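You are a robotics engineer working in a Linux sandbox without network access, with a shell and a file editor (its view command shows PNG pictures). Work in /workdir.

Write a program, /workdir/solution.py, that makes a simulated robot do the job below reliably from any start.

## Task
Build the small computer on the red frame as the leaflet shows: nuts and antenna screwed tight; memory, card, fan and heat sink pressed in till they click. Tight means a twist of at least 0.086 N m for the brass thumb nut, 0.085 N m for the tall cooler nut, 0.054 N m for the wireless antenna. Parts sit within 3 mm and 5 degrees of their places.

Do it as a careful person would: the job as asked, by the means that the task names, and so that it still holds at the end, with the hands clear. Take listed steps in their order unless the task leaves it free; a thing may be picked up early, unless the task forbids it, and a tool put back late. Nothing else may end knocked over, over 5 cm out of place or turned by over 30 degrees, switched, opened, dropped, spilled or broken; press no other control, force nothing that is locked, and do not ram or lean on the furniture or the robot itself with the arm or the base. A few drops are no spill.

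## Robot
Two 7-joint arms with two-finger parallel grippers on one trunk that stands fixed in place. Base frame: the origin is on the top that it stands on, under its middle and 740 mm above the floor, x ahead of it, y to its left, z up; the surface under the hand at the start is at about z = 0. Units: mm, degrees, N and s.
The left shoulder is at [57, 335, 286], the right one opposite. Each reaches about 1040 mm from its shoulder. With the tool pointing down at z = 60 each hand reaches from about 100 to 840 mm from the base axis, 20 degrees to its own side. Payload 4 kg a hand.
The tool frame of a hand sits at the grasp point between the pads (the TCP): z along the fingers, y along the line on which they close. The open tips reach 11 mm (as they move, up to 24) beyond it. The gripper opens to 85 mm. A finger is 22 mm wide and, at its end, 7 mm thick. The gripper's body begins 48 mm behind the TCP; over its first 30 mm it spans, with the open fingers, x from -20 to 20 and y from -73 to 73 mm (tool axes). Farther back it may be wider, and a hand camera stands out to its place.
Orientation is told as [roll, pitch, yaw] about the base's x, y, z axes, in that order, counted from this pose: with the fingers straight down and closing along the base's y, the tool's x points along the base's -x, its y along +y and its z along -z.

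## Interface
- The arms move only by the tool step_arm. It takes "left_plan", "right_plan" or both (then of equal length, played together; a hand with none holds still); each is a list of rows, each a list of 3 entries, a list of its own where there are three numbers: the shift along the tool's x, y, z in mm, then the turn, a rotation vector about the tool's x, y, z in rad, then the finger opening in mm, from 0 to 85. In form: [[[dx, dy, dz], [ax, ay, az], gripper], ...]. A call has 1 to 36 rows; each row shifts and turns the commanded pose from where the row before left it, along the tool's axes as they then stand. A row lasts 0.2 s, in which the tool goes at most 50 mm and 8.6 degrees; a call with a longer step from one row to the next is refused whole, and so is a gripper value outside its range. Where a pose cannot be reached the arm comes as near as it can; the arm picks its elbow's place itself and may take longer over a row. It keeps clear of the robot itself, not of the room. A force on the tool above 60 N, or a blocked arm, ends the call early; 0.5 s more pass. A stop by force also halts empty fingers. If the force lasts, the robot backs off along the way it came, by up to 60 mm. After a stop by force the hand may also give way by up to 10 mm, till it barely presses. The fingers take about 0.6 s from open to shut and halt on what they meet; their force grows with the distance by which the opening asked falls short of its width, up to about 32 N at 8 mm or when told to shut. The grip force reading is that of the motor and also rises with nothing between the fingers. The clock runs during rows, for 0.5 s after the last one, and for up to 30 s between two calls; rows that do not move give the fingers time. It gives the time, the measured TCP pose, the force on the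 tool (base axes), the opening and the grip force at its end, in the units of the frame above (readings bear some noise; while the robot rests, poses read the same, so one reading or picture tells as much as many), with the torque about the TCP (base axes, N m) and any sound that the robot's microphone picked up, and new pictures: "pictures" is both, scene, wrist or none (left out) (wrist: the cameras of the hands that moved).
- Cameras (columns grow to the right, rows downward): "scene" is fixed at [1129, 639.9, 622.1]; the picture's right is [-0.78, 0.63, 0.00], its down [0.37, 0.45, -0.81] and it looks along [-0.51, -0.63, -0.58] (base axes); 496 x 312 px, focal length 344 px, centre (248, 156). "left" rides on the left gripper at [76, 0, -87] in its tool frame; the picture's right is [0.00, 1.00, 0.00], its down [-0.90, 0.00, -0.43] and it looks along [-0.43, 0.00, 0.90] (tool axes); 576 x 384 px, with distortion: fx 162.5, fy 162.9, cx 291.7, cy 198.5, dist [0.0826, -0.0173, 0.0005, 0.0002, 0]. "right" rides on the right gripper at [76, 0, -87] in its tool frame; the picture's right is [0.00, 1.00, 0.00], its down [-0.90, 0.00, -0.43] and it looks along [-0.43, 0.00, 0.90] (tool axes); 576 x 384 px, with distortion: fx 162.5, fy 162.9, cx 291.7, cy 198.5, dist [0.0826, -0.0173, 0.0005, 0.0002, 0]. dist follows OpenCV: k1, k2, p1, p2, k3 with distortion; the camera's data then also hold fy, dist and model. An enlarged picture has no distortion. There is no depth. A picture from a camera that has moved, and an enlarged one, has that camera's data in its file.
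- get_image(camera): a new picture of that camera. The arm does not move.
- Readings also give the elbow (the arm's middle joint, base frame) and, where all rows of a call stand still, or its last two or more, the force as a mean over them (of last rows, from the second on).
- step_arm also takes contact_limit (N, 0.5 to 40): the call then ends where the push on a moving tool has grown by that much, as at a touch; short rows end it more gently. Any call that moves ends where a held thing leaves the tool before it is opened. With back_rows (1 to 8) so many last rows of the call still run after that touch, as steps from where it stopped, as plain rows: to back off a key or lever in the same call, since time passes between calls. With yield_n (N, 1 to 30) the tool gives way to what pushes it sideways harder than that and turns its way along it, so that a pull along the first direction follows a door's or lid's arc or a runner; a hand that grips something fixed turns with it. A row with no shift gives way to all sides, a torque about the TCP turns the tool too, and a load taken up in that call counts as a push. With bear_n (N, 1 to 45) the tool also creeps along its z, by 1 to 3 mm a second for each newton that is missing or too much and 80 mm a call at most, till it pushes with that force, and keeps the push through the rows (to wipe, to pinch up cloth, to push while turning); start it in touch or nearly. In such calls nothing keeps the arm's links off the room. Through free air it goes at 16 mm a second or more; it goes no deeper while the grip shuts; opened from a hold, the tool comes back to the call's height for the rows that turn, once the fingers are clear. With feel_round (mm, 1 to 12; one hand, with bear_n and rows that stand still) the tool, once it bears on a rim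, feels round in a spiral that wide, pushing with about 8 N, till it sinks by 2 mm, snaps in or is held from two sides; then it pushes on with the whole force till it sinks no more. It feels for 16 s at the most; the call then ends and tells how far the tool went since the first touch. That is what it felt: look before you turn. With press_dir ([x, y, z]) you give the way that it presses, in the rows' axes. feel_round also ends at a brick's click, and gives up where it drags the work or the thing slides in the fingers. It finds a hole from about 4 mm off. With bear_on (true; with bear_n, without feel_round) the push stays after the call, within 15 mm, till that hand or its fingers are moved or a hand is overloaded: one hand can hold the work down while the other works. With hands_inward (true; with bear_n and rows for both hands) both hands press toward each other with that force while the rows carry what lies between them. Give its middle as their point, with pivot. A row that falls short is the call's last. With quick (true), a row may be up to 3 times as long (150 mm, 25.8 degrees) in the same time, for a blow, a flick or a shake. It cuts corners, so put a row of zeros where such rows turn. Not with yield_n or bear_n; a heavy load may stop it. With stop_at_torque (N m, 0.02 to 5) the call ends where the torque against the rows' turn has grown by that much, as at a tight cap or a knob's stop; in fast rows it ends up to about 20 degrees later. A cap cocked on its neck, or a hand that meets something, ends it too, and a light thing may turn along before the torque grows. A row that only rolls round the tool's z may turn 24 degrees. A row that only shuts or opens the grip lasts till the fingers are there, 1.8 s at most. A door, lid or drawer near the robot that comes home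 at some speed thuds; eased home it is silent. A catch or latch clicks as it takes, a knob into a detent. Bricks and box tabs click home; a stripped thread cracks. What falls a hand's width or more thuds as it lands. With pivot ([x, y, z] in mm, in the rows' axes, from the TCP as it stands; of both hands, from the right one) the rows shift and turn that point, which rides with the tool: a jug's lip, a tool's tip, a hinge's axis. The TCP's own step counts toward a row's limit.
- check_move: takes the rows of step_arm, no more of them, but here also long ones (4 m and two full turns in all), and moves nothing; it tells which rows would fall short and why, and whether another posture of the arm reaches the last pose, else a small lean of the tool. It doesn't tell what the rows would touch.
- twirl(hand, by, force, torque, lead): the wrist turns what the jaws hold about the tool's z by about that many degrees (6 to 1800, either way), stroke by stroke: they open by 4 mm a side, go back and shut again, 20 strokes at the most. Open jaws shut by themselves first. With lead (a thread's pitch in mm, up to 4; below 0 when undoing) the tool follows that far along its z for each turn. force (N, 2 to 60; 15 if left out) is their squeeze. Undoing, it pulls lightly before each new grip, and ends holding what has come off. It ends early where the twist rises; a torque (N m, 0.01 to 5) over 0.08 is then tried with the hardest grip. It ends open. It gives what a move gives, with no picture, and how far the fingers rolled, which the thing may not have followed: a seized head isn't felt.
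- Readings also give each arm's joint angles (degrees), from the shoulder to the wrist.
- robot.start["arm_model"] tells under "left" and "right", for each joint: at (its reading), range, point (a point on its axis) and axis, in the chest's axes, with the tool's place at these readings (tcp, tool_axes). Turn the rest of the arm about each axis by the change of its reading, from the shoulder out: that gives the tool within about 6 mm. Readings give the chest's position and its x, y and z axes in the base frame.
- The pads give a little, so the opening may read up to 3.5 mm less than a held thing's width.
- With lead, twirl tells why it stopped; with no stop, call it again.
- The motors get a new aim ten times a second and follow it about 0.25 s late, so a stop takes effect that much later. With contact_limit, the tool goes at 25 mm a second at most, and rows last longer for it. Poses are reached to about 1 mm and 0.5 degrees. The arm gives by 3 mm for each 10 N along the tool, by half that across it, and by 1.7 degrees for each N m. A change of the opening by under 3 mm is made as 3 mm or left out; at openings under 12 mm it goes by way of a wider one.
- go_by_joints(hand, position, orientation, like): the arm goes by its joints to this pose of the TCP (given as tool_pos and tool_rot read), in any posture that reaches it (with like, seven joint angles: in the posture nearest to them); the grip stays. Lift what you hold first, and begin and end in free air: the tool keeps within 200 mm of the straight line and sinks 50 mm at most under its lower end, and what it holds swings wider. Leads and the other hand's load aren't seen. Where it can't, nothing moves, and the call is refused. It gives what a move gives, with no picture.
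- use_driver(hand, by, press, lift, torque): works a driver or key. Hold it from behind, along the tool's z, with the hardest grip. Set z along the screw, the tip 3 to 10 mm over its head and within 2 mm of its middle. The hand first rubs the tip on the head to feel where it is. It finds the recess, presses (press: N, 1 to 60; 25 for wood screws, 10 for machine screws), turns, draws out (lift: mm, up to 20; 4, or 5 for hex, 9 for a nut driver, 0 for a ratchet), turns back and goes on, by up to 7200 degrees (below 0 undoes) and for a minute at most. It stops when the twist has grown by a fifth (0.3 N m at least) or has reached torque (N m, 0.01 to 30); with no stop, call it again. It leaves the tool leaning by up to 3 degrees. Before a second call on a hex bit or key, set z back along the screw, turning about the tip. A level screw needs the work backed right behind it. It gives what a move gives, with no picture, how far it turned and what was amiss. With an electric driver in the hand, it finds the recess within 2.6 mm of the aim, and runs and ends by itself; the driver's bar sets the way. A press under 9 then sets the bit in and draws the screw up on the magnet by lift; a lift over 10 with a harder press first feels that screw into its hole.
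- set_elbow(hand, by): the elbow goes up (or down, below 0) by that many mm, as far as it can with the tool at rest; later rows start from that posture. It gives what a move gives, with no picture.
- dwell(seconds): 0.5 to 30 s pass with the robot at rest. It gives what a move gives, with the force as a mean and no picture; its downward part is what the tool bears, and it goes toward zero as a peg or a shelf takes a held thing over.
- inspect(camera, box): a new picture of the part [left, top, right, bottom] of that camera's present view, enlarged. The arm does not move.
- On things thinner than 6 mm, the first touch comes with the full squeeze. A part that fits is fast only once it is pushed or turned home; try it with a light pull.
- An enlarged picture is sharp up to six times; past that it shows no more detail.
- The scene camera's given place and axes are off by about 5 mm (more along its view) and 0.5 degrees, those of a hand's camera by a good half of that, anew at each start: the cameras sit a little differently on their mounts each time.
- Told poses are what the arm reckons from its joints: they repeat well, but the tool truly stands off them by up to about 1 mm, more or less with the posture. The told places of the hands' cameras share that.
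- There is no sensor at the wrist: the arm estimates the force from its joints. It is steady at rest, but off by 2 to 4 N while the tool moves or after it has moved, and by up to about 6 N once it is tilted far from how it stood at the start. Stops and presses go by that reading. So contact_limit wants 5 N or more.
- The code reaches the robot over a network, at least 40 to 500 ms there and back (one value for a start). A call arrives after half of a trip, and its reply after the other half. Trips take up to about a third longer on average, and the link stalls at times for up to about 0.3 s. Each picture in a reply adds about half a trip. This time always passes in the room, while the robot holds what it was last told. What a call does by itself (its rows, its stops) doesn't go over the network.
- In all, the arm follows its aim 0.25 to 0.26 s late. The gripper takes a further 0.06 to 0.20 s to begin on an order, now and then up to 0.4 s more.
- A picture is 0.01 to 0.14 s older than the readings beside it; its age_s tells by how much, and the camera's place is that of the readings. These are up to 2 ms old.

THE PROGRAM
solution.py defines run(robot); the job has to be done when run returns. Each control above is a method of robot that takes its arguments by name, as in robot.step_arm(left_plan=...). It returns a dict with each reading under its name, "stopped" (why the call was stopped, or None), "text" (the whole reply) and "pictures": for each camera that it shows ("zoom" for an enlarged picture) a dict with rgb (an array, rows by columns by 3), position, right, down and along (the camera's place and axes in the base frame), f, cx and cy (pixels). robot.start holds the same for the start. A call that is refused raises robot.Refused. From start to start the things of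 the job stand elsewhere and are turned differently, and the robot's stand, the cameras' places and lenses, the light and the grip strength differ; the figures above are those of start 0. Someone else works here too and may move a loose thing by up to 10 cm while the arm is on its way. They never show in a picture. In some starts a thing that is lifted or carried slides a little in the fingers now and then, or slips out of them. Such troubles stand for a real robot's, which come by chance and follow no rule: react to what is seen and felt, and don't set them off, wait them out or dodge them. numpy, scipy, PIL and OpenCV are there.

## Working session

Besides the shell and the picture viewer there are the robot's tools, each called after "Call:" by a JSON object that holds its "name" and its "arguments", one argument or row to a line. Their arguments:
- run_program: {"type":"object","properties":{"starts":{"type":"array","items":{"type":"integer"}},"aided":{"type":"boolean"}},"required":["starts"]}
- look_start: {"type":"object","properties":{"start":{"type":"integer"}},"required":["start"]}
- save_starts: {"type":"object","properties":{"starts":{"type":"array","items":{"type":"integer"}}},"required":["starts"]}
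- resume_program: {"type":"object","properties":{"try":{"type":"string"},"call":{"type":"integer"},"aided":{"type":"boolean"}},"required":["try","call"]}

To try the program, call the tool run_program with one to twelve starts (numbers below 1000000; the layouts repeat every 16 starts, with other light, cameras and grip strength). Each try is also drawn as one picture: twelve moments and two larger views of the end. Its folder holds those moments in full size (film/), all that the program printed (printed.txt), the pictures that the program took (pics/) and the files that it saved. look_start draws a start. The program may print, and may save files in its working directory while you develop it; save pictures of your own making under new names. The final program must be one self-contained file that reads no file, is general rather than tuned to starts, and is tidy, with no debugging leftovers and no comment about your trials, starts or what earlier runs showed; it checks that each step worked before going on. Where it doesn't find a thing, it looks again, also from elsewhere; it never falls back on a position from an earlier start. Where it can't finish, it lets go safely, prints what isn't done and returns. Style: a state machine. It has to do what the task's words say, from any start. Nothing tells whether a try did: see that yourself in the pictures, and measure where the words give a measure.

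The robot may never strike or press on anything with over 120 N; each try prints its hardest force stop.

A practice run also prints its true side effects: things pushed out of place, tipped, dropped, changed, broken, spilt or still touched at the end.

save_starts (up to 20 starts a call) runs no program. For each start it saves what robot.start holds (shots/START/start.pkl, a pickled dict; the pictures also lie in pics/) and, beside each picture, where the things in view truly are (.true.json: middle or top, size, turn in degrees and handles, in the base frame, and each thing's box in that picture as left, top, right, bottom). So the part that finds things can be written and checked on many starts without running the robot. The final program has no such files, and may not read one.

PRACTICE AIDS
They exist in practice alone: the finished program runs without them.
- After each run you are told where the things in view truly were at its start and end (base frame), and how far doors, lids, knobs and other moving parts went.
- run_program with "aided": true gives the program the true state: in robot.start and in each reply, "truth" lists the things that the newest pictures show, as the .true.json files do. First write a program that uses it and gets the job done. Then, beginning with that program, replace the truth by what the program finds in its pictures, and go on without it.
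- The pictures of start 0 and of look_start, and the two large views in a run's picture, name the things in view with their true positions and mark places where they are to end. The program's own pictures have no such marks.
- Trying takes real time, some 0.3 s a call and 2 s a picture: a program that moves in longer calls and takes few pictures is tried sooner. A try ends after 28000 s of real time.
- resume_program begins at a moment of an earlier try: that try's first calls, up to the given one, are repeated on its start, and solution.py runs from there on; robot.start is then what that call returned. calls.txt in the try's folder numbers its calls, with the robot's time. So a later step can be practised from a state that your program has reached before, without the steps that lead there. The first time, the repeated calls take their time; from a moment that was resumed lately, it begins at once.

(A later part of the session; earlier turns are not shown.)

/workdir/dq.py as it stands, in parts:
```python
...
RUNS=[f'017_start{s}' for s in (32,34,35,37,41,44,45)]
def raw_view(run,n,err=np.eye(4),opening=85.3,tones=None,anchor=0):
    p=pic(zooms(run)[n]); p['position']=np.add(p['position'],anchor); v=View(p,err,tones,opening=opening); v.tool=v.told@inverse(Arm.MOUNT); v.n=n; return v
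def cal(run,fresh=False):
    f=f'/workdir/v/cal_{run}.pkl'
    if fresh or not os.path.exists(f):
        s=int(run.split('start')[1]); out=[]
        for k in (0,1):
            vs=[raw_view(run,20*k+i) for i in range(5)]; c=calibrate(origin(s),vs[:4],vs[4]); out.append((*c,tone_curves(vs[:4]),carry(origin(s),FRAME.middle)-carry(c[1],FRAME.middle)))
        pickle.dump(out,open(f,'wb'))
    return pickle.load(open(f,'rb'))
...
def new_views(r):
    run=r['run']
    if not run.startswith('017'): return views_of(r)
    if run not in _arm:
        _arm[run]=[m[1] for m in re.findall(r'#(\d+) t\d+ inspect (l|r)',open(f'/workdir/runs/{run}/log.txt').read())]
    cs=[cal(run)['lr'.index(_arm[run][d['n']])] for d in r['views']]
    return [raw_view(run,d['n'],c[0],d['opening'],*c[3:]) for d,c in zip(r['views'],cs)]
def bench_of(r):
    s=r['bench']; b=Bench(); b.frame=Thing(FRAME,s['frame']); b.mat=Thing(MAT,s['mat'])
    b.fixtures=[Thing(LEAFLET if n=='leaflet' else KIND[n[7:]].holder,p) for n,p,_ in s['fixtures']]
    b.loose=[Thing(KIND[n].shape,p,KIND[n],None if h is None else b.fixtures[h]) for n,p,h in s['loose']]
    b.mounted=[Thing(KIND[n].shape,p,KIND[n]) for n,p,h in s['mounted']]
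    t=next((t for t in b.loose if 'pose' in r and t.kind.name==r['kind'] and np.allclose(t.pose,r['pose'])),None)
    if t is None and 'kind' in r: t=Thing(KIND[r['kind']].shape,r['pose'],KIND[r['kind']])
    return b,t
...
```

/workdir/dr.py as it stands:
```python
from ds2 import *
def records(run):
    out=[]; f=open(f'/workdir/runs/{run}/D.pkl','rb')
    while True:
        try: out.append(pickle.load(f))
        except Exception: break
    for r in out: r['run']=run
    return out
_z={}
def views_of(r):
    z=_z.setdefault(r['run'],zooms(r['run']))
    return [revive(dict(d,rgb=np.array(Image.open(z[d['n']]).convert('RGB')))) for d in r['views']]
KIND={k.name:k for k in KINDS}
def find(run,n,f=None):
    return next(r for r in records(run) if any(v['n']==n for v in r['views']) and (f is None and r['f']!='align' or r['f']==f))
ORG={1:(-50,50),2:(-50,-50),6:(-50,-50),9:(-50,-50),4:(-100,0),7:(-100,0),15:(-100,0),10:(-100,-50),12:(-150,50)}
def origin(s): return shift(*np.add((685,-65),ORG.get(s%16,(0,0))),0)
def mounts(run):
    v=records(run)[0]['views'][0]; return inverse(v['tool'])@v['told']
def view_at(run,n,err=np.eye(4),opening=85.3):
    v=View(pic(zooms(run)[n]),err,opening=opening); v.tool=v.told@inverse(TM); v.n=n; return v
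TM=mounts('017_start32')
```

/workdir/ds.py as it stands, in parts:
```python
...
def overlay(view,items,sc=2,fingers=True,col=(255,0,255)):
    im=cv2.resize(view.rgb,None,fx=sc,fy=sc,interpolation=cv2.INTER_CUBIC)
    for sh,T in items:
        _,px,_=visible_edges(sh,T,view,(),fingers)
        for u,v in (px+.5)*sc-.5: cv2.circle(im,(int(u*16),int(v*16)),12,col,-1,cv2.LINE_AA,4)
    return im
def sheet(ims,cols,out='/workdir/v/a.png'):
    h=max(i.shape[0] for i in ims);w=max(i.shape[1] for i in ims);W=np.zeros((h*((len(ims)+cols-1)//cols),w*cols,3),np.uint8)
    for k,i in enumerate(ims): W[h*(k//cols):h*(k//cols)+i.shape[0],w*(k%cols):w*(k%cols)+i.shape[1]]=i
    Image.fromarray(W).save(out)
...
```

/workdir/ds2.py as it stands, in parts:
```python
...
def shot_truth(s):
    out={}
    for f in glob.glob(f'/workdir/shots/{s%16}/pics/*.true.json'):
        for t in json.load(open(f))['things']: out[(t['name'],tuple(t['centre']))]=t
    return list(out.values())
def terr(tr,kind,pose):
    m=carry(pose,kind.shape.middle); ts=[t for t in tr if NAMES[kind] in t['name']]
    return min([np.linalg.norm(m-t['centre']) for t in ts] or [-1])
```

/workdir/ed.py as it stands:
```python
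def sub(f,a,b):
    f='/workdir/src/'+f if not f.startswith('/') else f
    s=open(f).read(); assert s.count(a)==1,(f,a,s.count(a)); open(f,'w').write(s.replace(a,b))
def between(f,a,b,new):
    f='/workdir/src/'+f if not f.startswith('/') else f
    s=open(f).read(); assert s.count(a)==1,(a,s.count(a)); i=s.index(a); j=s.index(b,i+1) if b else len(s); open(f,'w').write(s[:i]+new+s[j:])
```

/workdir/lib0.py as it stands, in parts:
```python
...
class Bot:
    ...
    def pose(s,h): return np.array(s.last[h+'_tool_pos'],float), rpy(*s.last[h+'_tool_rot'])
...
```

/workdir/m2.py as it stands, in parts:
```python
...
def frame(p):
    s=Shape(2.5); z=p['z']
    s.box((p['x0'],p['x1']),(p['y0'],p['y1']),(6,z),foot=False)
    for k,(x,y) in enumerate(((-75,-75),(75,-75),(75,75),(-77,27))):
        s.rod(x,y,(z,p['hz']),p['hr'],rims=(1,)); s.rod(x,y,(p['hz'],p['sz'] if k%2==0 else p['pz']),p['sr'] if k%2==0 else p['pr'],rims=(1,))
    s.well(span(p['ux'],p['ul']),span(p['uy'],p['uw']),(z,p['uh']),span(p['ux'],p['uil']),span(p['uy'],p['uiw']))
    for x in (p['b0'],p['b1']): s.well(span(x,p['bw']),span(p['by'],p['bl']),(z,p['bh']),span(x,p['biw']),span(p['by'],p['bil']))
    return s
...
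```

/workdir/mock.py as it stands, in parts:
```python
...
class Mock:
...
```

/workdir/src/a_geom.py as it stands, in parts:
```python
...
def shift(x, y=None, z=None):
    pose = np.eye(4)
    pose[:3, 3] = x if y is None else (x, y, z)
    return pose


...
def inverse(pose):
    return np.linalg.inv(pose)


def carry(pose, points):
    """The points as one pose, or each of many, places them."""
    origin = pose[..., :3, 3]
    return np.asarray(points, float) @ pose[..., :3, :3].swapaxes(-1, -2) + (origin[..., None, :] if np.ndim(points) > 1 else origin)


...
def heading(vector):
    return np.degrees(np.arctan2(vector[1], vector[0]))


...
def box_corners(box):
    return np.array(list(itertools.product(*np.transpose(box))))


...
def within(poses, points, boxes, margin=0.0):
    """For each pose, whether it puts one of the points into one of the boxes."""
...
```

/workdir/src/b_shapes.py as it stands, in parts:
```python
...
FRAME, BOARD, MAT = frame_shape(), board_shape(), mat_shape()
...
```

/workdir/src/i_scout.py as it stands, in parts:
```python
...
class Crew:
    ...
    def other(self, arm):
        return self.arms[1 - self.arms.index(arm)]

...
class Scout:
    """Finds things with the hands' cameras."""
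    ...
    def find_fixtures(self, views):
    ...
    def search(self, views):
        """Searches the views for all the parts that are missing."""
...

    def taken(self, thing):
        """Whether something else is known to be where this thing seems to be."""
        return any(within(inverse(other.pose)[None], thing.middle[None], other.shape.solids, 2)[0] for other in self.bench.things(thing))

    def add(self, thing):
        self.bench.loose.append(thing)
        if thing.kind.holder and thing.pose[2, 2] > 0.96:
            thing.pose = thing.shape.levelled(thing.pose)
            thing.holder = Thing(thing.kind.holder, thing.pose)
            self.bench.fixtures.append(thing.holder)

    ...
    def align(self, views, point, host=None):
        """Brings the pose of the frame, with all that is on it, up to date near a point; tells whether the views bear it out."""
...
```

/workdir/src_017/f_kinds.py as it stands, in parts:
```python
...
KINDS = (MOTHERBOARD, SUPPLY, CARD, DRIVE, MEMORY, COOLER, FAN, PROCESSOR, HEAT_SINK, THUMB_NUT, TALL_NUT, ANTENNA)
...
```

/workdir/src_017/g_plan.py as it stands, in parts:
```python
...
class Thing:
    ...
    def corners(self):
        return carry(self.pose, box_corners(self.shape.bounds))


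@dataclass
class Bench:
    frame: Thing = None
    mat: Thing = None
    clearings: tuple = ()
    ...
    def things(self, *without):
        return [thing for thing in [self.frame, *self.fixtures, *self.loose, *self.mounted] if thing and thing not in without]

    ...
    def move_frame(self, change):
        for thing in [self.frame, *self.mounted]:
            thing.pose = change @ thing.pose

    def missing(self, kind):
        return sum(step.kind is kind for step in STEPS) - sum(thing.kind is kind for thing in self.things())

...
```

```bash
cd /workdir && cat > t45.py <<'EOF'
from dq import *
# survey on recorded runs
runs=[f'016_start{s}' for s in FULL]+RUNS if len(sys.argv)<3 else sys.argv[2:]
for run in runs[int(sys.argv[1])::2] if len(sys.argv)<3 else runs:
    s=int(run.split('start')[1]); cs=cal(run); b=Bench(); b.frame=Thing(FRAME,origin(s)); sc=Scout(Mock(0),None,b); tr=shot_truth(s); t0=time.process_time()
    views=[raw_view(run,20*k+i,c[0],85.3,*c[3:]) for k,c in enumerate(cs) for i in range(5,20)]
    sc.find_fixtures(views[2::3]); del views[2::3]; line=''; real=sc.candidates; log={}
    def cand(kind,*a,**k): r=real(kind,*a,**k); log[kind]=r; return r
    sc.candidates=cand; sc.examine=lambda t:None
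    def match(t,v):
        global line
        e=terr(tr,t.kind,t.pose); sco=next(c for p,c in log[t.kind] if p is t.pose); line+=' ?%s%.2f%s'%(t.kind.name[:6],sco,'' if e<15 else '(false)'); return e<15
    sc.match=match; sc.search(views)
    wrong=['%s %.0f'%(t.kind.name,terr(tr,t.kind,t.pose)) for t in b.loose if terr(tr,t.kind,t.pose)>9]
    print(run,'L%d'%(s%16),'%.0fs'%(time.process_time()-t0),line,'| MISSING',[k.name for k in KINDS if b.missing(k)>0],'EXTRA',[k.name for k in KINDS if b.missing(k)<0],'WRONG',wrong,len(b.fixtures),flush=True)
EOF
export OMP_NUM_THREADS=1; (python3 t45.py 0 & python3 t45.py 1; wait) | sed "s/EXTRA \[\] //; s/WRONG \[\]//; s/MISSING \[\]//"
```

```text
016_start18 L2 27s  ?brass 0.54 |   8
016_start17 L1 28s  ?heat s0.48 |   8
016_start20 L4 23s  |   8
016_start19 L3 25s  |   8
016_start24 L8 23s  ?heat s0.55 |   8
016_start22 L6 24s  ?brass 0.57 ?brass 0.56 |   8
016_start30 L14 24s  |   8
016_start28 L12 24s  ?graphi0.57(false) ?graphi0.54 ?drive0.59 ?drive0.59 ?heat s0.45 |   8
017_start32 L0 23s  |   8
016_start31 L15 21s  |   8
017_start35 L3 21s  |   8
017_start34 L2 23s  ?brass 0.53 |   8
017_start41 L9 22s  |   8
017_start37 L5 23s  |   9
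017_start45 L13 22s  ?brass 0.59 ?brass 0.57 |   8
017_start44 L12 22s  ?heat s0.57 |   8
```

```bash
cd /workdir && python3 - <<'EOF'
from ed import *
between('i_scout.py',"    def taken(self, thing):","    def add(",'''    def taken(self, thing):
        """Whether something else is known to be where this thing seems to be."""
        return any(within(inverse(a.pose)[None], b.core, a.shape.solids, -0.5)[0] for other in self.bench.things(thing)
                   if other.shape is not thing.kind.holder for a, b in ((thing, other), (other, thing)))

''')
sub('g_plan.py','''        return carry(self.pose, box_corners(self.shape.bounds))
''','''        return carry(self.pose, box_corners(self.shape.bounds))

    @property
    def core(self):
        """A few points well inside it."""
        return np.vstack([self.middle, self.middle + 0.4 * (self.corners - self.middle)])
''')
EOF
python3 lg.py 017_start44 95 330 n | cut -c1-200 | grep -v CAND | head -120
```

```text
 MATCH drive True pic 52 0.63 [389.6 355 55.1] err [-0.4 0 ] foot -0.8 yaw -0.2 tilt 0/0
== pick drive t192
 CONFIRM True pic 54 0.53 moved [0.1 -0.1 0 -0 0 0.5] err [-0.3 -0.1] foot -0.8 yaw +0.3 tilt 0/0
#99 t200 l 8 cl7} [389.0 354.5 110.1] [0.1 -0.2 90.3] F [-2.9 -0.7 -1.1] w 14.3 J7 86.0
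#100 t202 l 3 [389.2 354.5 110.3] [0.0 -0.2 90.3] F [-2.4 -0.6 -0.7] w 6.8 J7 86.0
 FOLLOW pic 55 slid 0.0 0.0 sp [0.1 -0.1 -0.2 0.1 -0 -0 ] err [0.5 -0.2] foot -0.8 yaw +0.3 tilt 0/0
#102 t204 l 4 cl22} [389.2 354.4 128.8] [0.0 -0.2 90.3] F [0.7 -1.5 -2.0] w 6.8 J7 86.9
== carry drive t204
== seat drive t204
 FOLLOW pic 56 slid 0.0 0.0 sp [0.1 -0.1 -0.2 0.1 -0 -0 ] err [0.2 -0.2] foot -0.7 yaw -0.4 tilt 0/0
 ALIGN True pic 56 sup 0.61 by [1.1 -0.1 -0.1] frame [536.2 -14.5 0.6 -0.1] err [0.1 0.6] foot +0.4 yaw -0.4 tilt 0/0
 FOLLOW pic 57 slid 0.0 0.0 sp [0.1 -0.1 -0.2 0.1 -0 -0 ] err [-0.3 0.2] foot -0.2 yaw -0.4 tilt 0/0
 ALIGN True pic 57 sup 0.63 by [1.1 -0.1 -0.1] frame [537.4 -14.6 0.5 -0.1] err [1.3 0.6] foot +0.3 yaw -0.3 tilt 0/0
#107 t212 l 8 cl7} [579.9 133.0 138.4] [0.0 -0.3 89.7] F [0.2 -0.6 0.4] w 6.8 J7 62.0 STOP 5: touch
#108 t214 l 8 cl9} [580.0 133.0 138.4] [0.0 -0.3 89.7] F [0.1 -0.2 -0.6] w 6.8 J7 61.9 STOP 4: touch
#109 t231 l 10 {'bear_n': 8 'feel_round': 3} [579.2 133.3 133.6] [0.3 0.3 91.0] F [-3.0 -0.8 7.0] w 7.3 J7 61.0 the left tool went since the first touch: [-1.0 0.5 -4.8]
== let_go drive t232
 HEIGHT 14.2 rest 0.0 []
#111 t234 l 3 [579.6 134.1 132.3] [0.0 0.0 89.9] F [0.4 -2.2 1.6] w 14.7 J7 61.7
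#112 t236 l 3 [580.2 133.8 161.0] [0.0 0.0 89.9] F [0.3 -0.2 -0.6] w 14.7 J7 62.1
== verify drive t236
 ALIGN True pic 58 sup 0.60 by [-0.9 0.1 -0 ] frame [536.3 -14.5 0.5 -0.2] err [0.4 1.6] foot +0.3 yaw -0.4 tilt 0/0
 MATCH drive True pic 58 0.58 [579.3 136.8 72.7] err [2.3 -2.2] foot +7.0 yaw -2.3 tilt 5/18
== set_back drive t241 it sits 4.0 mm aside 8.7 mm high and 5 degrees off
== recover drive t241
#117 t244 l 3 [569.4 137.2 214.2] [-0.2 0.3 158.4] F [0.2 -1.0 -0.2] w 85.1 J7 1.4
 ALIGN True pic 60 sup 0.78 by [-1.1 -0.3 0.1] frame [535.1 -14.8 0.6 -0.2] err [-0.7 1.3] foot +0.4 yaw -0.5 tilt 0/0
== locate drive t248
 MATCH drive True pic 61 0.58 [579.5 137.1 72.5] err [2.5 -1.9] foot +6.2 yaw -2.2 tilt 6/18
== pick drive t255
 CONFIRM True pic 63 0.49 moved [-0.3 -0 -0 0 -0 -0.1] err [2.1 -1.9] foot +6.2 yaw -2.3 tilt 6/18
#126 t263 l 10 cl7} [575.6 140.2 121.1] [-4.0 4.0 87.3] F [1.8 -2.4 -0.1] w 14.7 J7 65.2
#127 t264 l 3 [573.5 140.3 121.0] [-3.0 4.0 88.1] F [-1.6 -2.5 1.6] w 7.3 J7 64.9
 FOLLOW pic 64 slid 0.0 0.0 sp [0 -0.2 -0 -0 0.2 -0 ] err [0 -2.2] foot +6.0 yaw -0.7 tilt 5/18
#129 t267 l 4 cl22} [572.9 141.2 136.6] [-3.0 4.0 87.5] F [-1.8 -1.6 -4.1] w 7.3 J7 65.7
== carry drive t267
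== seat drive t267
#131 t270 l 3 [576.9 132.0 164.5] [0.1 -0.2 89.7] F [-0.5 -3.5 -0.9] w 6.8 J7 61.5
 FOLLOW pic 65 slid 0.0 0.0 sp [0 -0.2 -0 -0 0.2 -0 ] err [0.2 -2.5] foot +6.8 yaw -0.3 tilt 0/14
 ALIGN True pic 65 sup 0.61 by [1.1 0.2 -0.2] frame [536.5 -14.6 0.5 -0.2] err [0.5 1.5] foot +0.2 yaw -0.4 tilt 0/0
 FOLLOW pic 66 slid 0.0 0.0 sp [0 -0.2 -0 -0 0.2 -0 ] err [0.6 -1.9] foot +6.9 yaw -0.3 tilt 0/14
 ALIGN True pic 66 sup 0.62 by [1 0.1 0.1] frame [537.6 -14.6 0.5 -0.1] err [1.5 1.6] foot +0.3 yaw -0.4 tilt 0/0
#135 t275 l 8 cl7} [579.8 132.4 139.4] [0.0 -0.2 90.2] F [-0.7 -0.8 -1.5] w 6.8 J7 60.8 STOP 4: touch
#136 t276 l 11 cl9} [580.3 131.8 139.2] [0.1 -0.6 90.3] F [-1.0 0.1 -1.3] w 6.8 J7 60.5 STOP 4: touch
#137 t286 l 10 {'bear_n': 8 'feel_round': 3} [575.9 134.3 124.6] [-0.7 1.1 89.7] F [0.2 -1.6 -0.8] w 6.8 J7 61.4 the left tool went since the first touch: [-4.5 1.9 -14.7] | STOP 10: it sank and bears
== let_go drive t286
 HEIGHT 11.6 rest 0.0 []
#138 t288 l 3 [576.1 134.5 124.4] [-0.7 1.2 89.7] F [0.7 -1.8 -1.5] w 14.7 J7 61.5
#139 t289 l 3 [575.3 135.5 159.6] [-0.7 1.2 89.7] F [0.0 -0.8 -0.4] w 14.7 J7 62.0
== verify drive t289
 ALIGN True pic 67 sup 0.57 by [-1.3 -0.1 -0.2] frame [536.2 -14.7 0.3 -0.2] err [0.2 1.5] foot +0.1 yaw -0.4 tilt 0/0
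 MATCH drive True pic 67 0.66 [577.7 139.8 74.9] err [-0.3 -2.2] foot +4.7 yaw -2.0 tilt 12/17
== set_back drive t295 it sits 3.8 mm aside 12.1 mm high and 12 degrees off
== recover drive t295
#144 t297 l 3 [567.9 137.8 213.0] [-0.1 0.2 158.8] F [-2.2 -0.6 -0.7] w 85.1 J7 0.6
 ALIGN True pic 69 sup 0.80 by [-0.6 -0.5 0.2] frame [535.5 -15.2 0.5 -0.3] err [-0.3 0.8] foot +0.2 yaw -0.5 tilt 0/0
== locate drive t302
 MATCH drive True pic 70 0.75 [577.3 142.2 73.1] err [-0.7 0.2] foot +1.2 yaw -0.1 tilt 17/17
== pick drive t311
 CONFIRM True pic 72 0.54 moved [-0.1 -0.3 -0 0 0 0.1] err [-0.9 -0.1] foot +1.2 yaw -0.1 tilt 17/17
#153 t321 l 12 cl7} [577.9 154.7 121.0] [0.2 12.3 90.0] F [-3.3 -0.4 0.5] w 14.3 J7 72.7
#154 t323 l 3 [578.0 154.6 121.3] [0.1 12.3 90.0] F [-3.4 -0.3 0.3] w 6.8 J7 72.7
 FOLLOW pic 73 slid 0.0 0.0 sp [0.1 -0.1 -0.1 -0 -0.1 -0 ] err [-0.1 -0.4] foot +1.0 yaw -0.0 tilt 17/17
#156 t325 l 4 cl22} [577.2 154.5 139.5] [0.1 12.3 90.0] F [-1.4 -0.1 -0.5] w 6.8 J7 72.5
== carry drive t325
== seat drive t325
 FOLLOW pic 74 slid 0.0 0.0 sp [0.1 -0.1 -0.1 -0 -0.1 -0 ] err [0.4 -0.2] foot +1.2 yaw -0.3 tilt 0/0
 ALIGN True pic 74 sup 0.69 by [1.4 0.4 -0 ] frame [536.8 -14.8 0.4 -0.2] err [1.1 1.2] foot +0.2 yaw -0.5 tilt 0/0
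 FOLLOW pic 75 slid 0.0 0.0 sp [0.1 -0.1 -0.1 -0 -0.1 -0 ] err [0.4 -0 ] foot +1.4 yaw -0.3 tilt 0/0
 ALIGN True pic 75 sup 0.63 by [0.2 -0.1 0 ] frame [537 -14.9 0.5 -0.3] err [1.3 1.1] foot +0.2 yaw -0.5 tilt 0/0
#161 t333 l 8 cl7} [580.1 130.6 134.7] [0.1 -5.0 89.8] F [-0.4 -1.6 -0.2] w 6.8 J7 57.3 STOP 5: touch
#162 t334 l 9 cl9} [579.9 130.4 134.7] [0.1 -4.9 89.8] F [-0.2 -1.4 -0.3] w 6.8 J7 57.3 STOP 4: touch
#163 t352 l 10 {'bear_n': 8 'feel_round': 3} [578.5 130.7 129.6] [0.3 -4.2 90.8] F [-2.1 -1.3 5.2] w 6.8 J7 56.6 the left tool went since the first touch: [-1.4 0.2 -4.9]
== set_back drive t353 it does not go in
#166 t358 l 3 [267.5 353.3 129.6] [0.0 -4.6 89.6] F [-0.3 -2.3 -2.1] w 6.8 J7 79.8
#167 t360 l 10 cl7} [267.6 352.9 102.7] [0.0 -4.6 89.6] F [-1.4 -1.1 -0.3] w 6.8 J7 73.7 STOP 8: touch
#168 t361 l 6 cl9} [267.9 353.0 102.7] [0.2 -4.5 89.6] F [-0.8 -0.6 -0.4] w 6.8 J7 74.1 STOP 3: touch
== let_go drive t361
 HEIGHT -11.2 rest 0.0 []
#169 t363 l 3 [267.8 353.0 102.6] [0.2 -4.5 89.6] F [-0.6 -0.5 -1.2] w 14.7 J7 74.0
#170 t364 l 3 [267.3 354.0 137.1] [0.1 -4.5 89.6] F [0.5 -2.5 -1.2] w 14.7 J7 81.6
== choose power supply t364
== locate power supply t364
 MATCH power supply True pic 76 0.88 [600.3 349.8 25.3] err [0.3 -0.2] foot -0.5 yaw -0.2 tilt 0/0
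== pick power supply t372
#175 t374 l 3 [599.7 350.3 77.9] [-0.1 -0.3 179.9] F [-0.4 -1.5 0.2] w 62.0 J7 8.2
 CONFIRM True pic 78 0.76 moved [-0.3 0.2 0 -0 0 -0 ] err [0 -0] foot -0.4 yaw -0.2 tilt 0/0
#177 t378 l 9 cl7} [599.7 350.2 44.7] [-0.1 -0.3 179.9] F [-0.9 0.3 0.5] w 62.0 J7 8.5
#178 t379 l 3 [600.1 349.9 44.8] [0.2 0.0 179.7] F [-4.6 -3.4 2.1] w 53.9 J7 9.0
 FOLLOW pic 79 slid 0.0 0.0 sp [0.7 -0 0.1 -0 -0.5 -0 ] err [-0.9 0.2] foot -0.5 yaw -0.3 tilt 0/0
#180 t381 l 4 cl22} [599.5 350.2 62.4] [0.1 -0.2 179.8] F [-0.1 -0.8 -5.8] w 53.9 J7 8.6
== carry power supply t381
== seat power supply t381
 FOLLOW pic 80 slid 0.0 0.0 sp [0.7 -0 0.1 -0 -0.5 -0 ] err [-0.2 0.4] foot -0.2 yaw -0.1 tilt 0/0
 ALIGN True pic 80 sup 0.68 by [-1.9 0.3 -0 ] frame [535.2 -14.6 0.4 -0.2] err [-0.7 1.5] foot +0.2 yaw -0.5 tilt 0/0
 FOLLOW pic 81 slid 0.0 0.0 sp [0.7 -0 0.1 -0 -0.5 -0 ] err [-0.8 0.2] foot -0.6 yaw -0.1 tilt 0/0
 ALIGN True pic 81 sup 0.75 by [-0.2 -0.1 -0.1] frame [535.1 -14.6 0.3 -0.2] err [-0.8 1.5] foot +0.1 yaw -0.4 tilt 0/0
#185 t389 l 5 cl7} [496.2 133.1 59.1] [0.1 0.5 -180.0] F [-2.0 1.2 -6.2] w 53.9 J7 -16.8 STOP 5: touch
#186 t391 l 4 cl9} [495.5 132.8 56.6] [0.1 0.0 179.6] F [1.2 -0.2 -3.8] w 53.9 J7 -16.5 STOP 4: touch
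== let_go power supply t391
 HEIGHT 3.4 rest 0.0 []
#187 t393 l 3 [495.6 132.8 56.5] [-0.3 -0.4 179.6] F [0.8 -0.1 0.1] w 62.5 J7 -16.7
#188 t394 l 3 [495.5 133.3 90.9] [-0.3 -0.3 179.6] F [0.3 -3.8 -0.9] w 62.5 J7 -17.3
== verify power supply t394
 ALIGN True pic 82 sup 0.64 by [-0.8 -0 -0.3] frame [534.3 -14.7 -0 -0.2] err [-1.6 1.3] foot -0.3 yaw -0.5 tilt 0/0
 MATCH power supply True pic 82 0.81 [495.8 132.3 38.6] err [-0.2 -0.7] foot +4.7 yaw -0.3 tilt 0/5
== set_back power supply t400 it sits 1.4 mm aside 5.1 mm high and 0 degrees off
== recover power supply t400
#193 t403 l 3 [497.8 142.1 142.6] [-0.1 0.0 75.1] F [-0.8 -0.5 -1.4] w 85.1 J7 70.5
 ALIGN True pic 84 sup 0.86 by [0.9 -0 0.4] frame [535.1 -14.8 0.4 -0.3] err [-0.4 1.1] foot +0.1 yaw -0.6 tilt 0/0
== locate power supply t405
 MATCH power supply True pic 85 0.84 [496.6 132.5 37.8] err [0.6 -0.5] foot +0.3 yaw -0.3 tilt 4/5
== pick power supply t411
 CONFIRM True pic 87 0.67 moved [0.3 0.5 -0 -0 -0 -0.2] err [0.8 0 ] foot +0.3 yaw -0.5 tilt 4/5
#202 t418 l 10 cl7} [495.5 133.2 57.0] [-0.3 4.0 179.5] F [-1.7 -1.1 0.0] w 62.5 J7 -19.0
#203 t420 l 3 [495.4 133.2 57.1] [-0.2 4.0 179.5] F [-2.7 -1.8 0.9] w 53.9 J7 -18.9
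 FOLLOW pic 88 slid 0.0 0.0 sp [-0 -0 -0 0 0.7 -0.1] err [1.4 0.5] foot +0.3 yaw -0.6 tilt 4/5
#205 t422 l 4 cl22} [495.7 133.1 75.5] [-0.4 4.2 179.5] F [-0.9 -1.1 -5.5] w 53.9 J7 -19.4
== carry power supply t422
== seat power supply t422
```

```bash
cd /workdir && cat > t46.py <<'EOF'
from dq import *
ims=[]
for a in sys.argv[2:]:
    s,n=map(int,a.split(':')); run=f'017_start{s}'; r=find(run,n,'align'); v=[v for v in new_views(r) if v.n==n][0]
    ims.append(overlay(v,[(FRAME,origin(s))],float(sys.argv[1])))
sheet(ims,int(1750//(576*float(sys.argv[1]))))
EOF
OMP_NUM_THREADS=1 python3 t46.py 1.5 44:56 44:57 44:81 37:82
```

```text
(no output)
```

View /workdir/v/a.png

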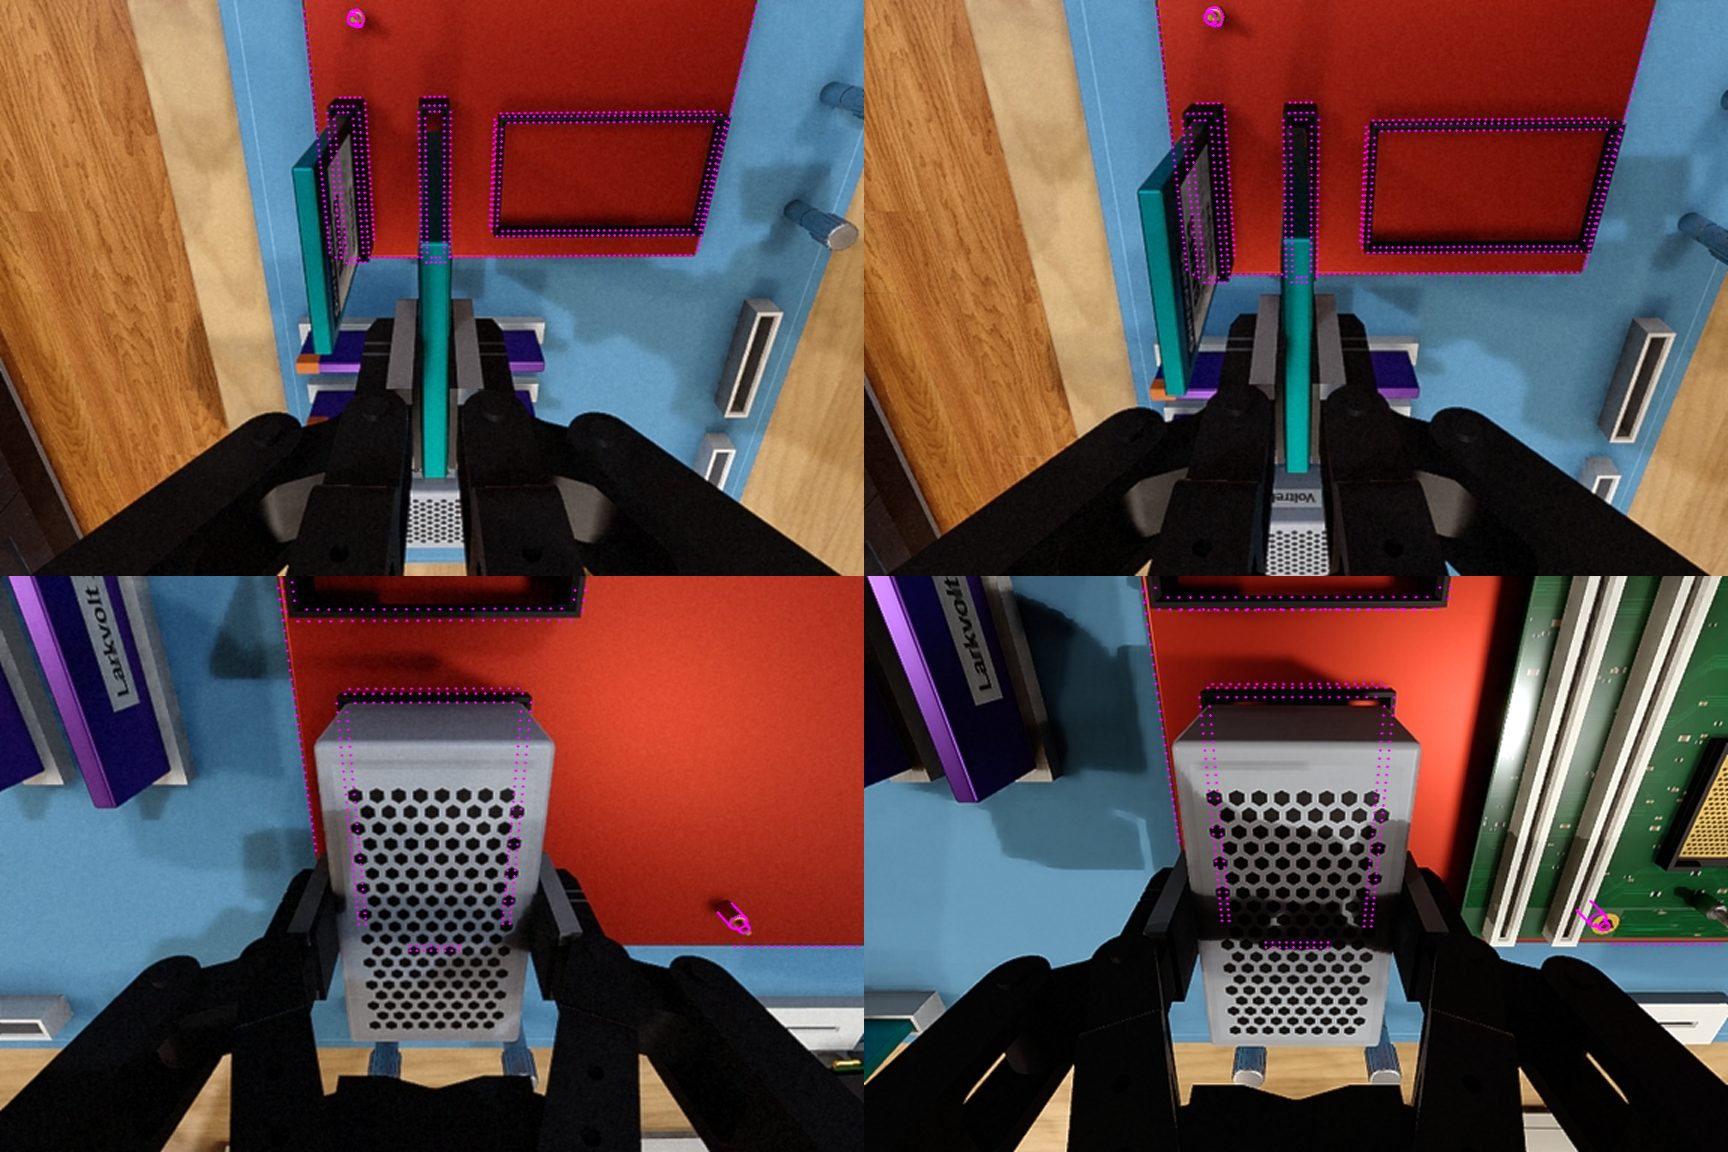

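```bash
cd /workdir && cat > t47.py <<'EOF'
from dq import *
import ds
# align from several starts: spread of the results at the point
m=Mock(0); tot=[]
runs=sys.argv[1:] or RUNS
for run in runs:
    s=int(run.split('start')[1])
    for r in records(run):
        if r['f']!='align': continue
        vs=new_views(r); pt=r['point']; res=[]; t0=time.process_time()
        for d in [(0,0),(1.5,0),(-1.5,0),(0,1.5),(0,-1.5)]:
            b,_=bench_of(r); b.move_frame(shift(*d,-b.frame.pose[2,3])); sc=Scout(m,None,b); ok=sc.align(vs,pt); res.append(np.r_[carry(b.frame.pose@inverse(origin(s)),pt)-pt,heading(b.frame.pose[:3,0]),ok])
        res=np.array(res); sp=np.ptp(res[:,:2],axis=0).max(); tot.append(sp)
        print('%d:%d n%d m%d'%(s,vs[0].n,len(vs),len(b.mounted)),(pt-origin(s)[:3,3])[:2].round(),res[0,:4].round(1),'%.1f'%sp,'' if res[:,4].all() else 'FAIL %d'%(5-res[:,4].sum()),'<<'*int(sp>.5),end=' | ',flush=True)
    print()
print(np.percentile(tot,[50,80,90,100]),(time.process_time()-t0)/5)
EOF
export OMP_NUM_THREADS=1; python3 -c "
from dq import *
print({t['name'] for r in records('017_start44') for t in r['truth']})"
(python3 t47.py 017_start44 017_start37 017_start32 > /tmp/a.txt & python3 t47.py 017_start41 017_start34 017_start35 017_start45 > /tmp/b.txt; wait); cat /tmp/a.txt /tmp/b.txt | sed 's/  */ /g; s/\[ /[/g; s/\. / /g; s/ \]/]/g; s/\.\]/]/g; s/\b0\././g; s/-0\b/0/g'
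```

```text
{'chipset heat sink', 'mini motherboard', 'copper cooler block', 'memory module', 'slim graphics card', 'storage drive', 'brass thumb nut', 'cooler fan', 'processor chip', 'small power supply', 'wireless antenna', 'tall cooler nut'}
44:48 n1 m0 [82 146] [.6 0 -.1 -.3] 3.4 << | 44:49 n1 m0 [82 148] [.5 0 -.3 -.3] .1 | 44:50 n2 m0 [82 147] [.6 .4 0 -.2] .5 | 44:56 n1 m1 [42 148] [1.5 .4 -.2 -.1] 1.9 << | 44:57 n1 m1 [43 148] [1.5 .3 -.2 -.1] 1.1 << | 44:58 n2 m1 [44 149] [1.8 .5 -.2 -.2] 1.8 << | 44:60 n1 m1 [1 51] [.8 0 0 -.3] .2 | 44:65 n1 m1 [43 148] [1.8 .3 -.2 -.1] 1.7 << | 44:66 n1 m1 [44 148] [1.7 .3 -.2 -.1] .6 << | 44:67 n2 m1 [41 149] [1.6 .3 -.4 -.2] 1.8 << | 44:69 n1 m1 [1 50] [1.2 -.4 0 -.3] .2 | 44:74 n1 m1 [43 147] [1.8 .2 -.3 -.2] 1.2 << | 44:75 n1 m1 [44 148] [1.9 -.1 -.2 -.2] .3 | 44:80 n1 m1 [-37 148] [.8 .4 -.4 -.2] 1.8 << | 44:81 n1 m1 [-39 148] [.7 .3 -.4 -.1] 1.4 << | 44:82 n2 m1 [-40 148] [-.1 .3 -.5 -.2] .7 << | 44:84 n1 m1 [-1 50] [.7 .1 .1 -.4] .2 | 44:89 n1 m1 [-39 148] [.8 .3 -.5 -.2] 1.3 << | 44:90 n1 m1 [-39 148] [.7 .2 -.3 -.1] 1.7 FAIL 1 << | 44:91 n2 m1 [-39 148] [.5 .1 -.2 -.1] .0 | 44:93 n1 m1 [0 50] [.8 -.3 .1 -.3] .2 | 44:98 n1 m1 [-39 148] [.7 .3 -.3 -.2] 1.5 << | 44:99 n1 m1 [-39 148] [.9 .4 -.5 -.2] 2.6 << | 44:100 n2 m1 [-41 148] [.6 .2 -.2 -.2] .5 << | 44:106 n1 m1 [0 0] [0 -.6 0 -.2] 1.2 << | 44:107 n1 m1 [0 -1] [-.1 -.7 .1 -.1] 1.2 << | 44:108 n2 m1 [0 -1] [.4 -.2 0 -.2] 3.6 << | 44:118 n1 m2 [67 -13] [.2 -.1 .2 -.3] 3.7 << | 44:119 n1 m2 [67 -13] [.2 0 .5 -.2] 4.3 << | 
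37:44 n1 m0 [-1 0] [-.3 -1 -.1 0] 1.4 << | 37:45 n1 m0 [0 -1] [-.4 -1 -.4 0] 1.3 << | 37:46 n2 m0 [0 -1] [.3 -.8 .1 0] .7 << | 37:53 n1 m1 [67 -11] [.6 -.5 -.2 0] .0 | 37:54 n1 m1 [68 -11] [.2 -.6 -.2 -.1] 2.2 << | 37:55 n2 m1 [66 -9] [-1.2 -1.2 0 -.1] .0 | 37:63 n1 m2 [-32 -76] [-.8 -1.1 .3 0] 2.3 << | 37:64 n1 m2 [-30 -75] [-.8 -1.3 0 0] .1 | 37:65 n2 m2 [-30 -75] [-.9 -1 -.3 0] .0 | 37:67 n1 m2 [-31 -75] [-.7 -.9 -.2 0] .0 | 37:73 n1 m3 [81 147] [-.3 -1.3 .4 -.1] 2.9 << | 37:74 n1 m3 [82 147] [-.2 -1 .6 -.2] 1.6 << | 37:75 n2 m3 [82 147] [.6 -1.3 .4 -.4] 1.2 << | 37:81 n1 m4 [-39 148] [0 -.3 .7 -.2] 2.0 << | 37:82 n1 m4 [-40 148] [.2 -.8 .5 0] 3.1 << | 37:83 n2 m4 [-39 148] [-.1 -.4 1.2 -.1] 2.4 FAIL 1 << | 37:85 n1 m4 [0 50] [-.8 -.7 .1 0] 2.8 << | 37:90 n1 m4 [-40 147] [-.3 -.9 .6 0] 3.1 << | 37:91 n1 m4 [-40 148] [-.3 -1.1 .6 .1] 3.0 << | 37:92 n2 m4 [-41 147] [-.2 -.6 .5 0] 2.9 << | 37:98 n1 m5 [-12 46] [-.5 -1.2 .1 -.2] .3 | 37:99 n1 m5 [-12 45] [-1.1 -1.2 .3 -.2] .1 | 
32:44 n1 m0 [-1 1] [.7 -.6 .5 -.1] 2.5 << | 32:45 n1 m0 [-1 0] [-.2 -1.1 .2 .1] 1.1 << | 32:46 n2 m0 [0 0] [.4 -.1 0 0] .8 << | 32:56 n1 m1 [-75 -74] [.6 -1 .7 0] .2 | 32:57 n1 m1 [-74 -75] [.5 -1.4 .8 0] .1 | 32:58 n2 m1 [-74 -75] [.8 -.2 .1 -.1] .0 | 32:60 n1 m1 [-75 -75] [.8 -1 .6 .1] .2 | 32:65 n1 m2 [76 76] [.9 -.9 -.2 .1] 3.5 << | 32:66 n1 m2 [77 75] [.4 -.8 -.4 .3] 2.6 << | 32:67 n2 m2 [76 75] [.8 -.9 -.7 .1] 2.3 << | 32:69 n1 m2 [76 75] [1.1 -.9 -.2 .1] 2.4 << | 
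[1.29 2.61 3.08 4.28] .1622538739999982
41:44 n1 m0 [0 1] [.3 -.9 .2 .1] 4.3 << | 41:45 n1 m0 [0 0] [.6 -.8 -.2 -.1] 3.3 << | 41:46 n2 m0 [1 0] [0 -.1 .1 -.1] .0 | 41:52 n1 m1 [-24 -4] [.6 -.8 -.1 .2] 2.0 << | 41:53 n1 m1 [-24 -5] [.7 -.5 -.1 .2] .0 | 41:54 n1 m1 [0 50] [-1.2 .5 -.4 .3] .1 | 41:59 n1 m1 [-26 -4] [-1.3 1 -.1 0] 1.3 << | 41:60 n1 m1 [-26 -4] [-1.3 1.2 .1 -.1] 2.0 << | 41:61 n2 m1 [-26 -3] [-1.5 .8 0 -.1] 2.3 FAIL 1 << | 41:67 n1 m2 [-26 -3] [-1.4 .5 .3 -.1] 2.9 FAIL 1 << | 41:69 n1 m2 [-26 -4] [-1.4 .9 .2 -.1] .0 | 41:70 n1 m2 [-26 -3] [-1.3 .5 .1 -.1] 2.9 FAIL 1 << | 41:71 n2 m2 [-26 -4] [-1.5 .7 .1 -.1] .0 | 41:73 n1 m2 [-2 52] [-1 .4 -.2 -.1] 3.2 << | 41:78 n1 m2 [-25 -4] [-1.5 .3 .2 -.1] .1 | 41:80 n1 m2 [-26 -4] [-1.4 .4 .1 -.1] .1 | 41:81 n1 m2 [-26 -4] [-1.3 .3 .2 -.2] 2.7 FAIL 1 << | 41:82 n2 m2 [-25 -4] [-1.5 .6 -.1 -.1] .0 | 41:84 n1 m2 [-2 51] [-1 .1 -.1 -.1] 3.1 << | 41:90 n1 m2 [-25 -4] [-1.7 .3 .1 -.1] .1 | 41:91 n1 m2 [-26 -4] [-1.5 .7 0 -.2] .2 | 41:92 n2 m2 [-25 -3] [-1.6 .8 .2 -.1] .0 | 41:100 n1 m3 [14 -3] [-1.4 1 .2 0] 2.7 << | 41:101 n1 m3 [14 -3] [-1.4 .8 .2 0] 2.8 FAIL 1 << | 41:102 n1 m3 [-2 52] [-.9 .1 -.2 -.1] 3.3 << | 41:103 n1 m3 [15 -4] [-1.4 .7 .2 0] 2.5 << | 41:104 n1 m3 [14 -3] [-1.4 .5 .2 0] 2.7 FAIL 1 << | 41:105 n1 m3 [-2 51] [-.9 .2 -.1 -.1] 3.3 << | 41:106 n1 m3 [15 -4] [-1.4 .9 .5 0] 2.5 << | 41:107 n1 m3 [14 -3] [-1.4 .6 0 0] 2.8 FAIL 1 << | 41:117 n1 m3 [-66 -3] [-1 .1 .4 0] 3.4 FAIL 2 << | 41:118 n1 m3 [-66 -5] [-1 -.2 -.6 .1] .7 << | 41:119 n1 m3 [-2 51] [-.8 .5 -.3 .3] 3.1 << | 41:120 n1 m3 [-65 -4] [-.8 -.5 -.5 .2] 3.1 FAIL 1 << | 41:121 n1 m3 [-66 -5] [-.9 -.2 -.5 .1] .6 << | 41:122 n1 m3 [-2 51] [-1.3 .4 -.5 .3] .1 | 41:123 n1 m3 [-66 -4] [-1.1 -.2 -.3 .1] .4 | 41:124 n1 m3 [-66 -4] [-1.3 -.3 -.5 .1] .7 << | 
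34:54 n1 m0 [0 0] [.8 -.6 -.2 -.1] 1.1 << | 34:55 n1 m0 [0 -1] [0 -1 -.1 .3] 1.3 << | 34:56 n2 m0 [1 -1] [.4 .2 -.1 0] 1.6 << | 34:62 n1 m1 [-12 45] [.3 -.9 -.2 .5] .0 | 34:63 n1 m1 [-13 46] [.5 -1.1 -.2 .5] 3.4 << | 34:68 n1 m2 [-13 70] [-.6 -.6 -.2 .2] 2.6 << | 34:69 n1 m2 [-14 71] [-.5 -.9 -.1 .1] 2.2 << | 34:70 n2 m2 [-12 70] [-.1 .5 -.7 -.4] .8 << | 34:116 n1 m3 [-31 -75] [-1.1 -.4 0 -.2] .0 | 34:118 n1 m3 [-32 -74] [-.5 -.7 -.3 -.2] 4.8 FAIL 1 << | 34:119 n1 m3 [-31 -74] [-.4 -.5 -.3 -.1] 3.0 FAIL 1 << | 34:120 n1 m3 [0 51] [.2 .1 -.6 -.1] .1 | 34:121 n1 m3 [-30 -73] [-.6 -.5 -.1 -.1] 3.9 FAIL 1 << | 34:122 n1 m3 [-31 -74] [-.4 -.7 -.2 -.1] 3.8 << | 34:123 n2 m3 [-31 -74] [-1.2 .8 -.3 -.7] .0 | 
35:44 n1 m0 [0 0] [-.3 -.7 .2 0] 1.2 << | 35:45 n1 m0 [-1 -1] [-.2 -.9 .1 0] 1.2 << | 35:46 n2 m0 [0 -1] [.4 -.6 0 -.1] 3.8 << | 35:58 n1 m1 [37 -41] [.3 -.3 -.3 -.2] .0 | 35:59 n1 m1 [37 -41] [.3 -.3 -.1 -.2] .0 | 35:60 n2 m1 [37 -41] [.5 -.3 -.4 -.1] .0 | 35:62 n1 m1 [1 49] [.5 -.6 0 .1] .4 | 35:73 n1 m1 [0 49] [.6 -.3 .2 .2] .1 | 35:86 n1 m1 [-25 -6] [.4 -.7 .1 -.1] .0 | 35:87 n1 m1 [-24 -6] [.4 -.6 -.1 -.1] .0 | 35:88 n2 m1 [-24 -6] [.4 -.4 -.2 -.1] .0 | 35:101 n1 m2 [-25 -6] [.7 -.3 -.5 -.1] 2.0 FAIL 1 << | 35:102 n1 m2 [-24 -6] [.6 -.4 -.4 -.1] 2.0 FAIL 1 << | 35:103 n2 m2 [-23 -6] [.2 .9 -.6 -.4] 3.3 << | 35:109 n1 m3 [-25 -5] [0 .9 -.5 -.4] 1.3 << | 35:110 n1 m3 [-25 -5] [.2 .9 -.5 -.4] .1 | 35:111 n2 m3 [-23 -4] [.5 .8 -.4 -.4] 2.3 << | 
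45:49 n1 m0 [-2 -2] [-.6 -1.2 .4 .3] 2.6 << | 45:50 n1 m0 [-1 -2] [-.5 -1.3 .2 .3] 1.2 << | 45:51 n2 m0 [-1 -2] [-.2 -.3 .7 .3] 3.8 << | 
[1.35 3.09 3.41 4.8] .2842486064000013
```

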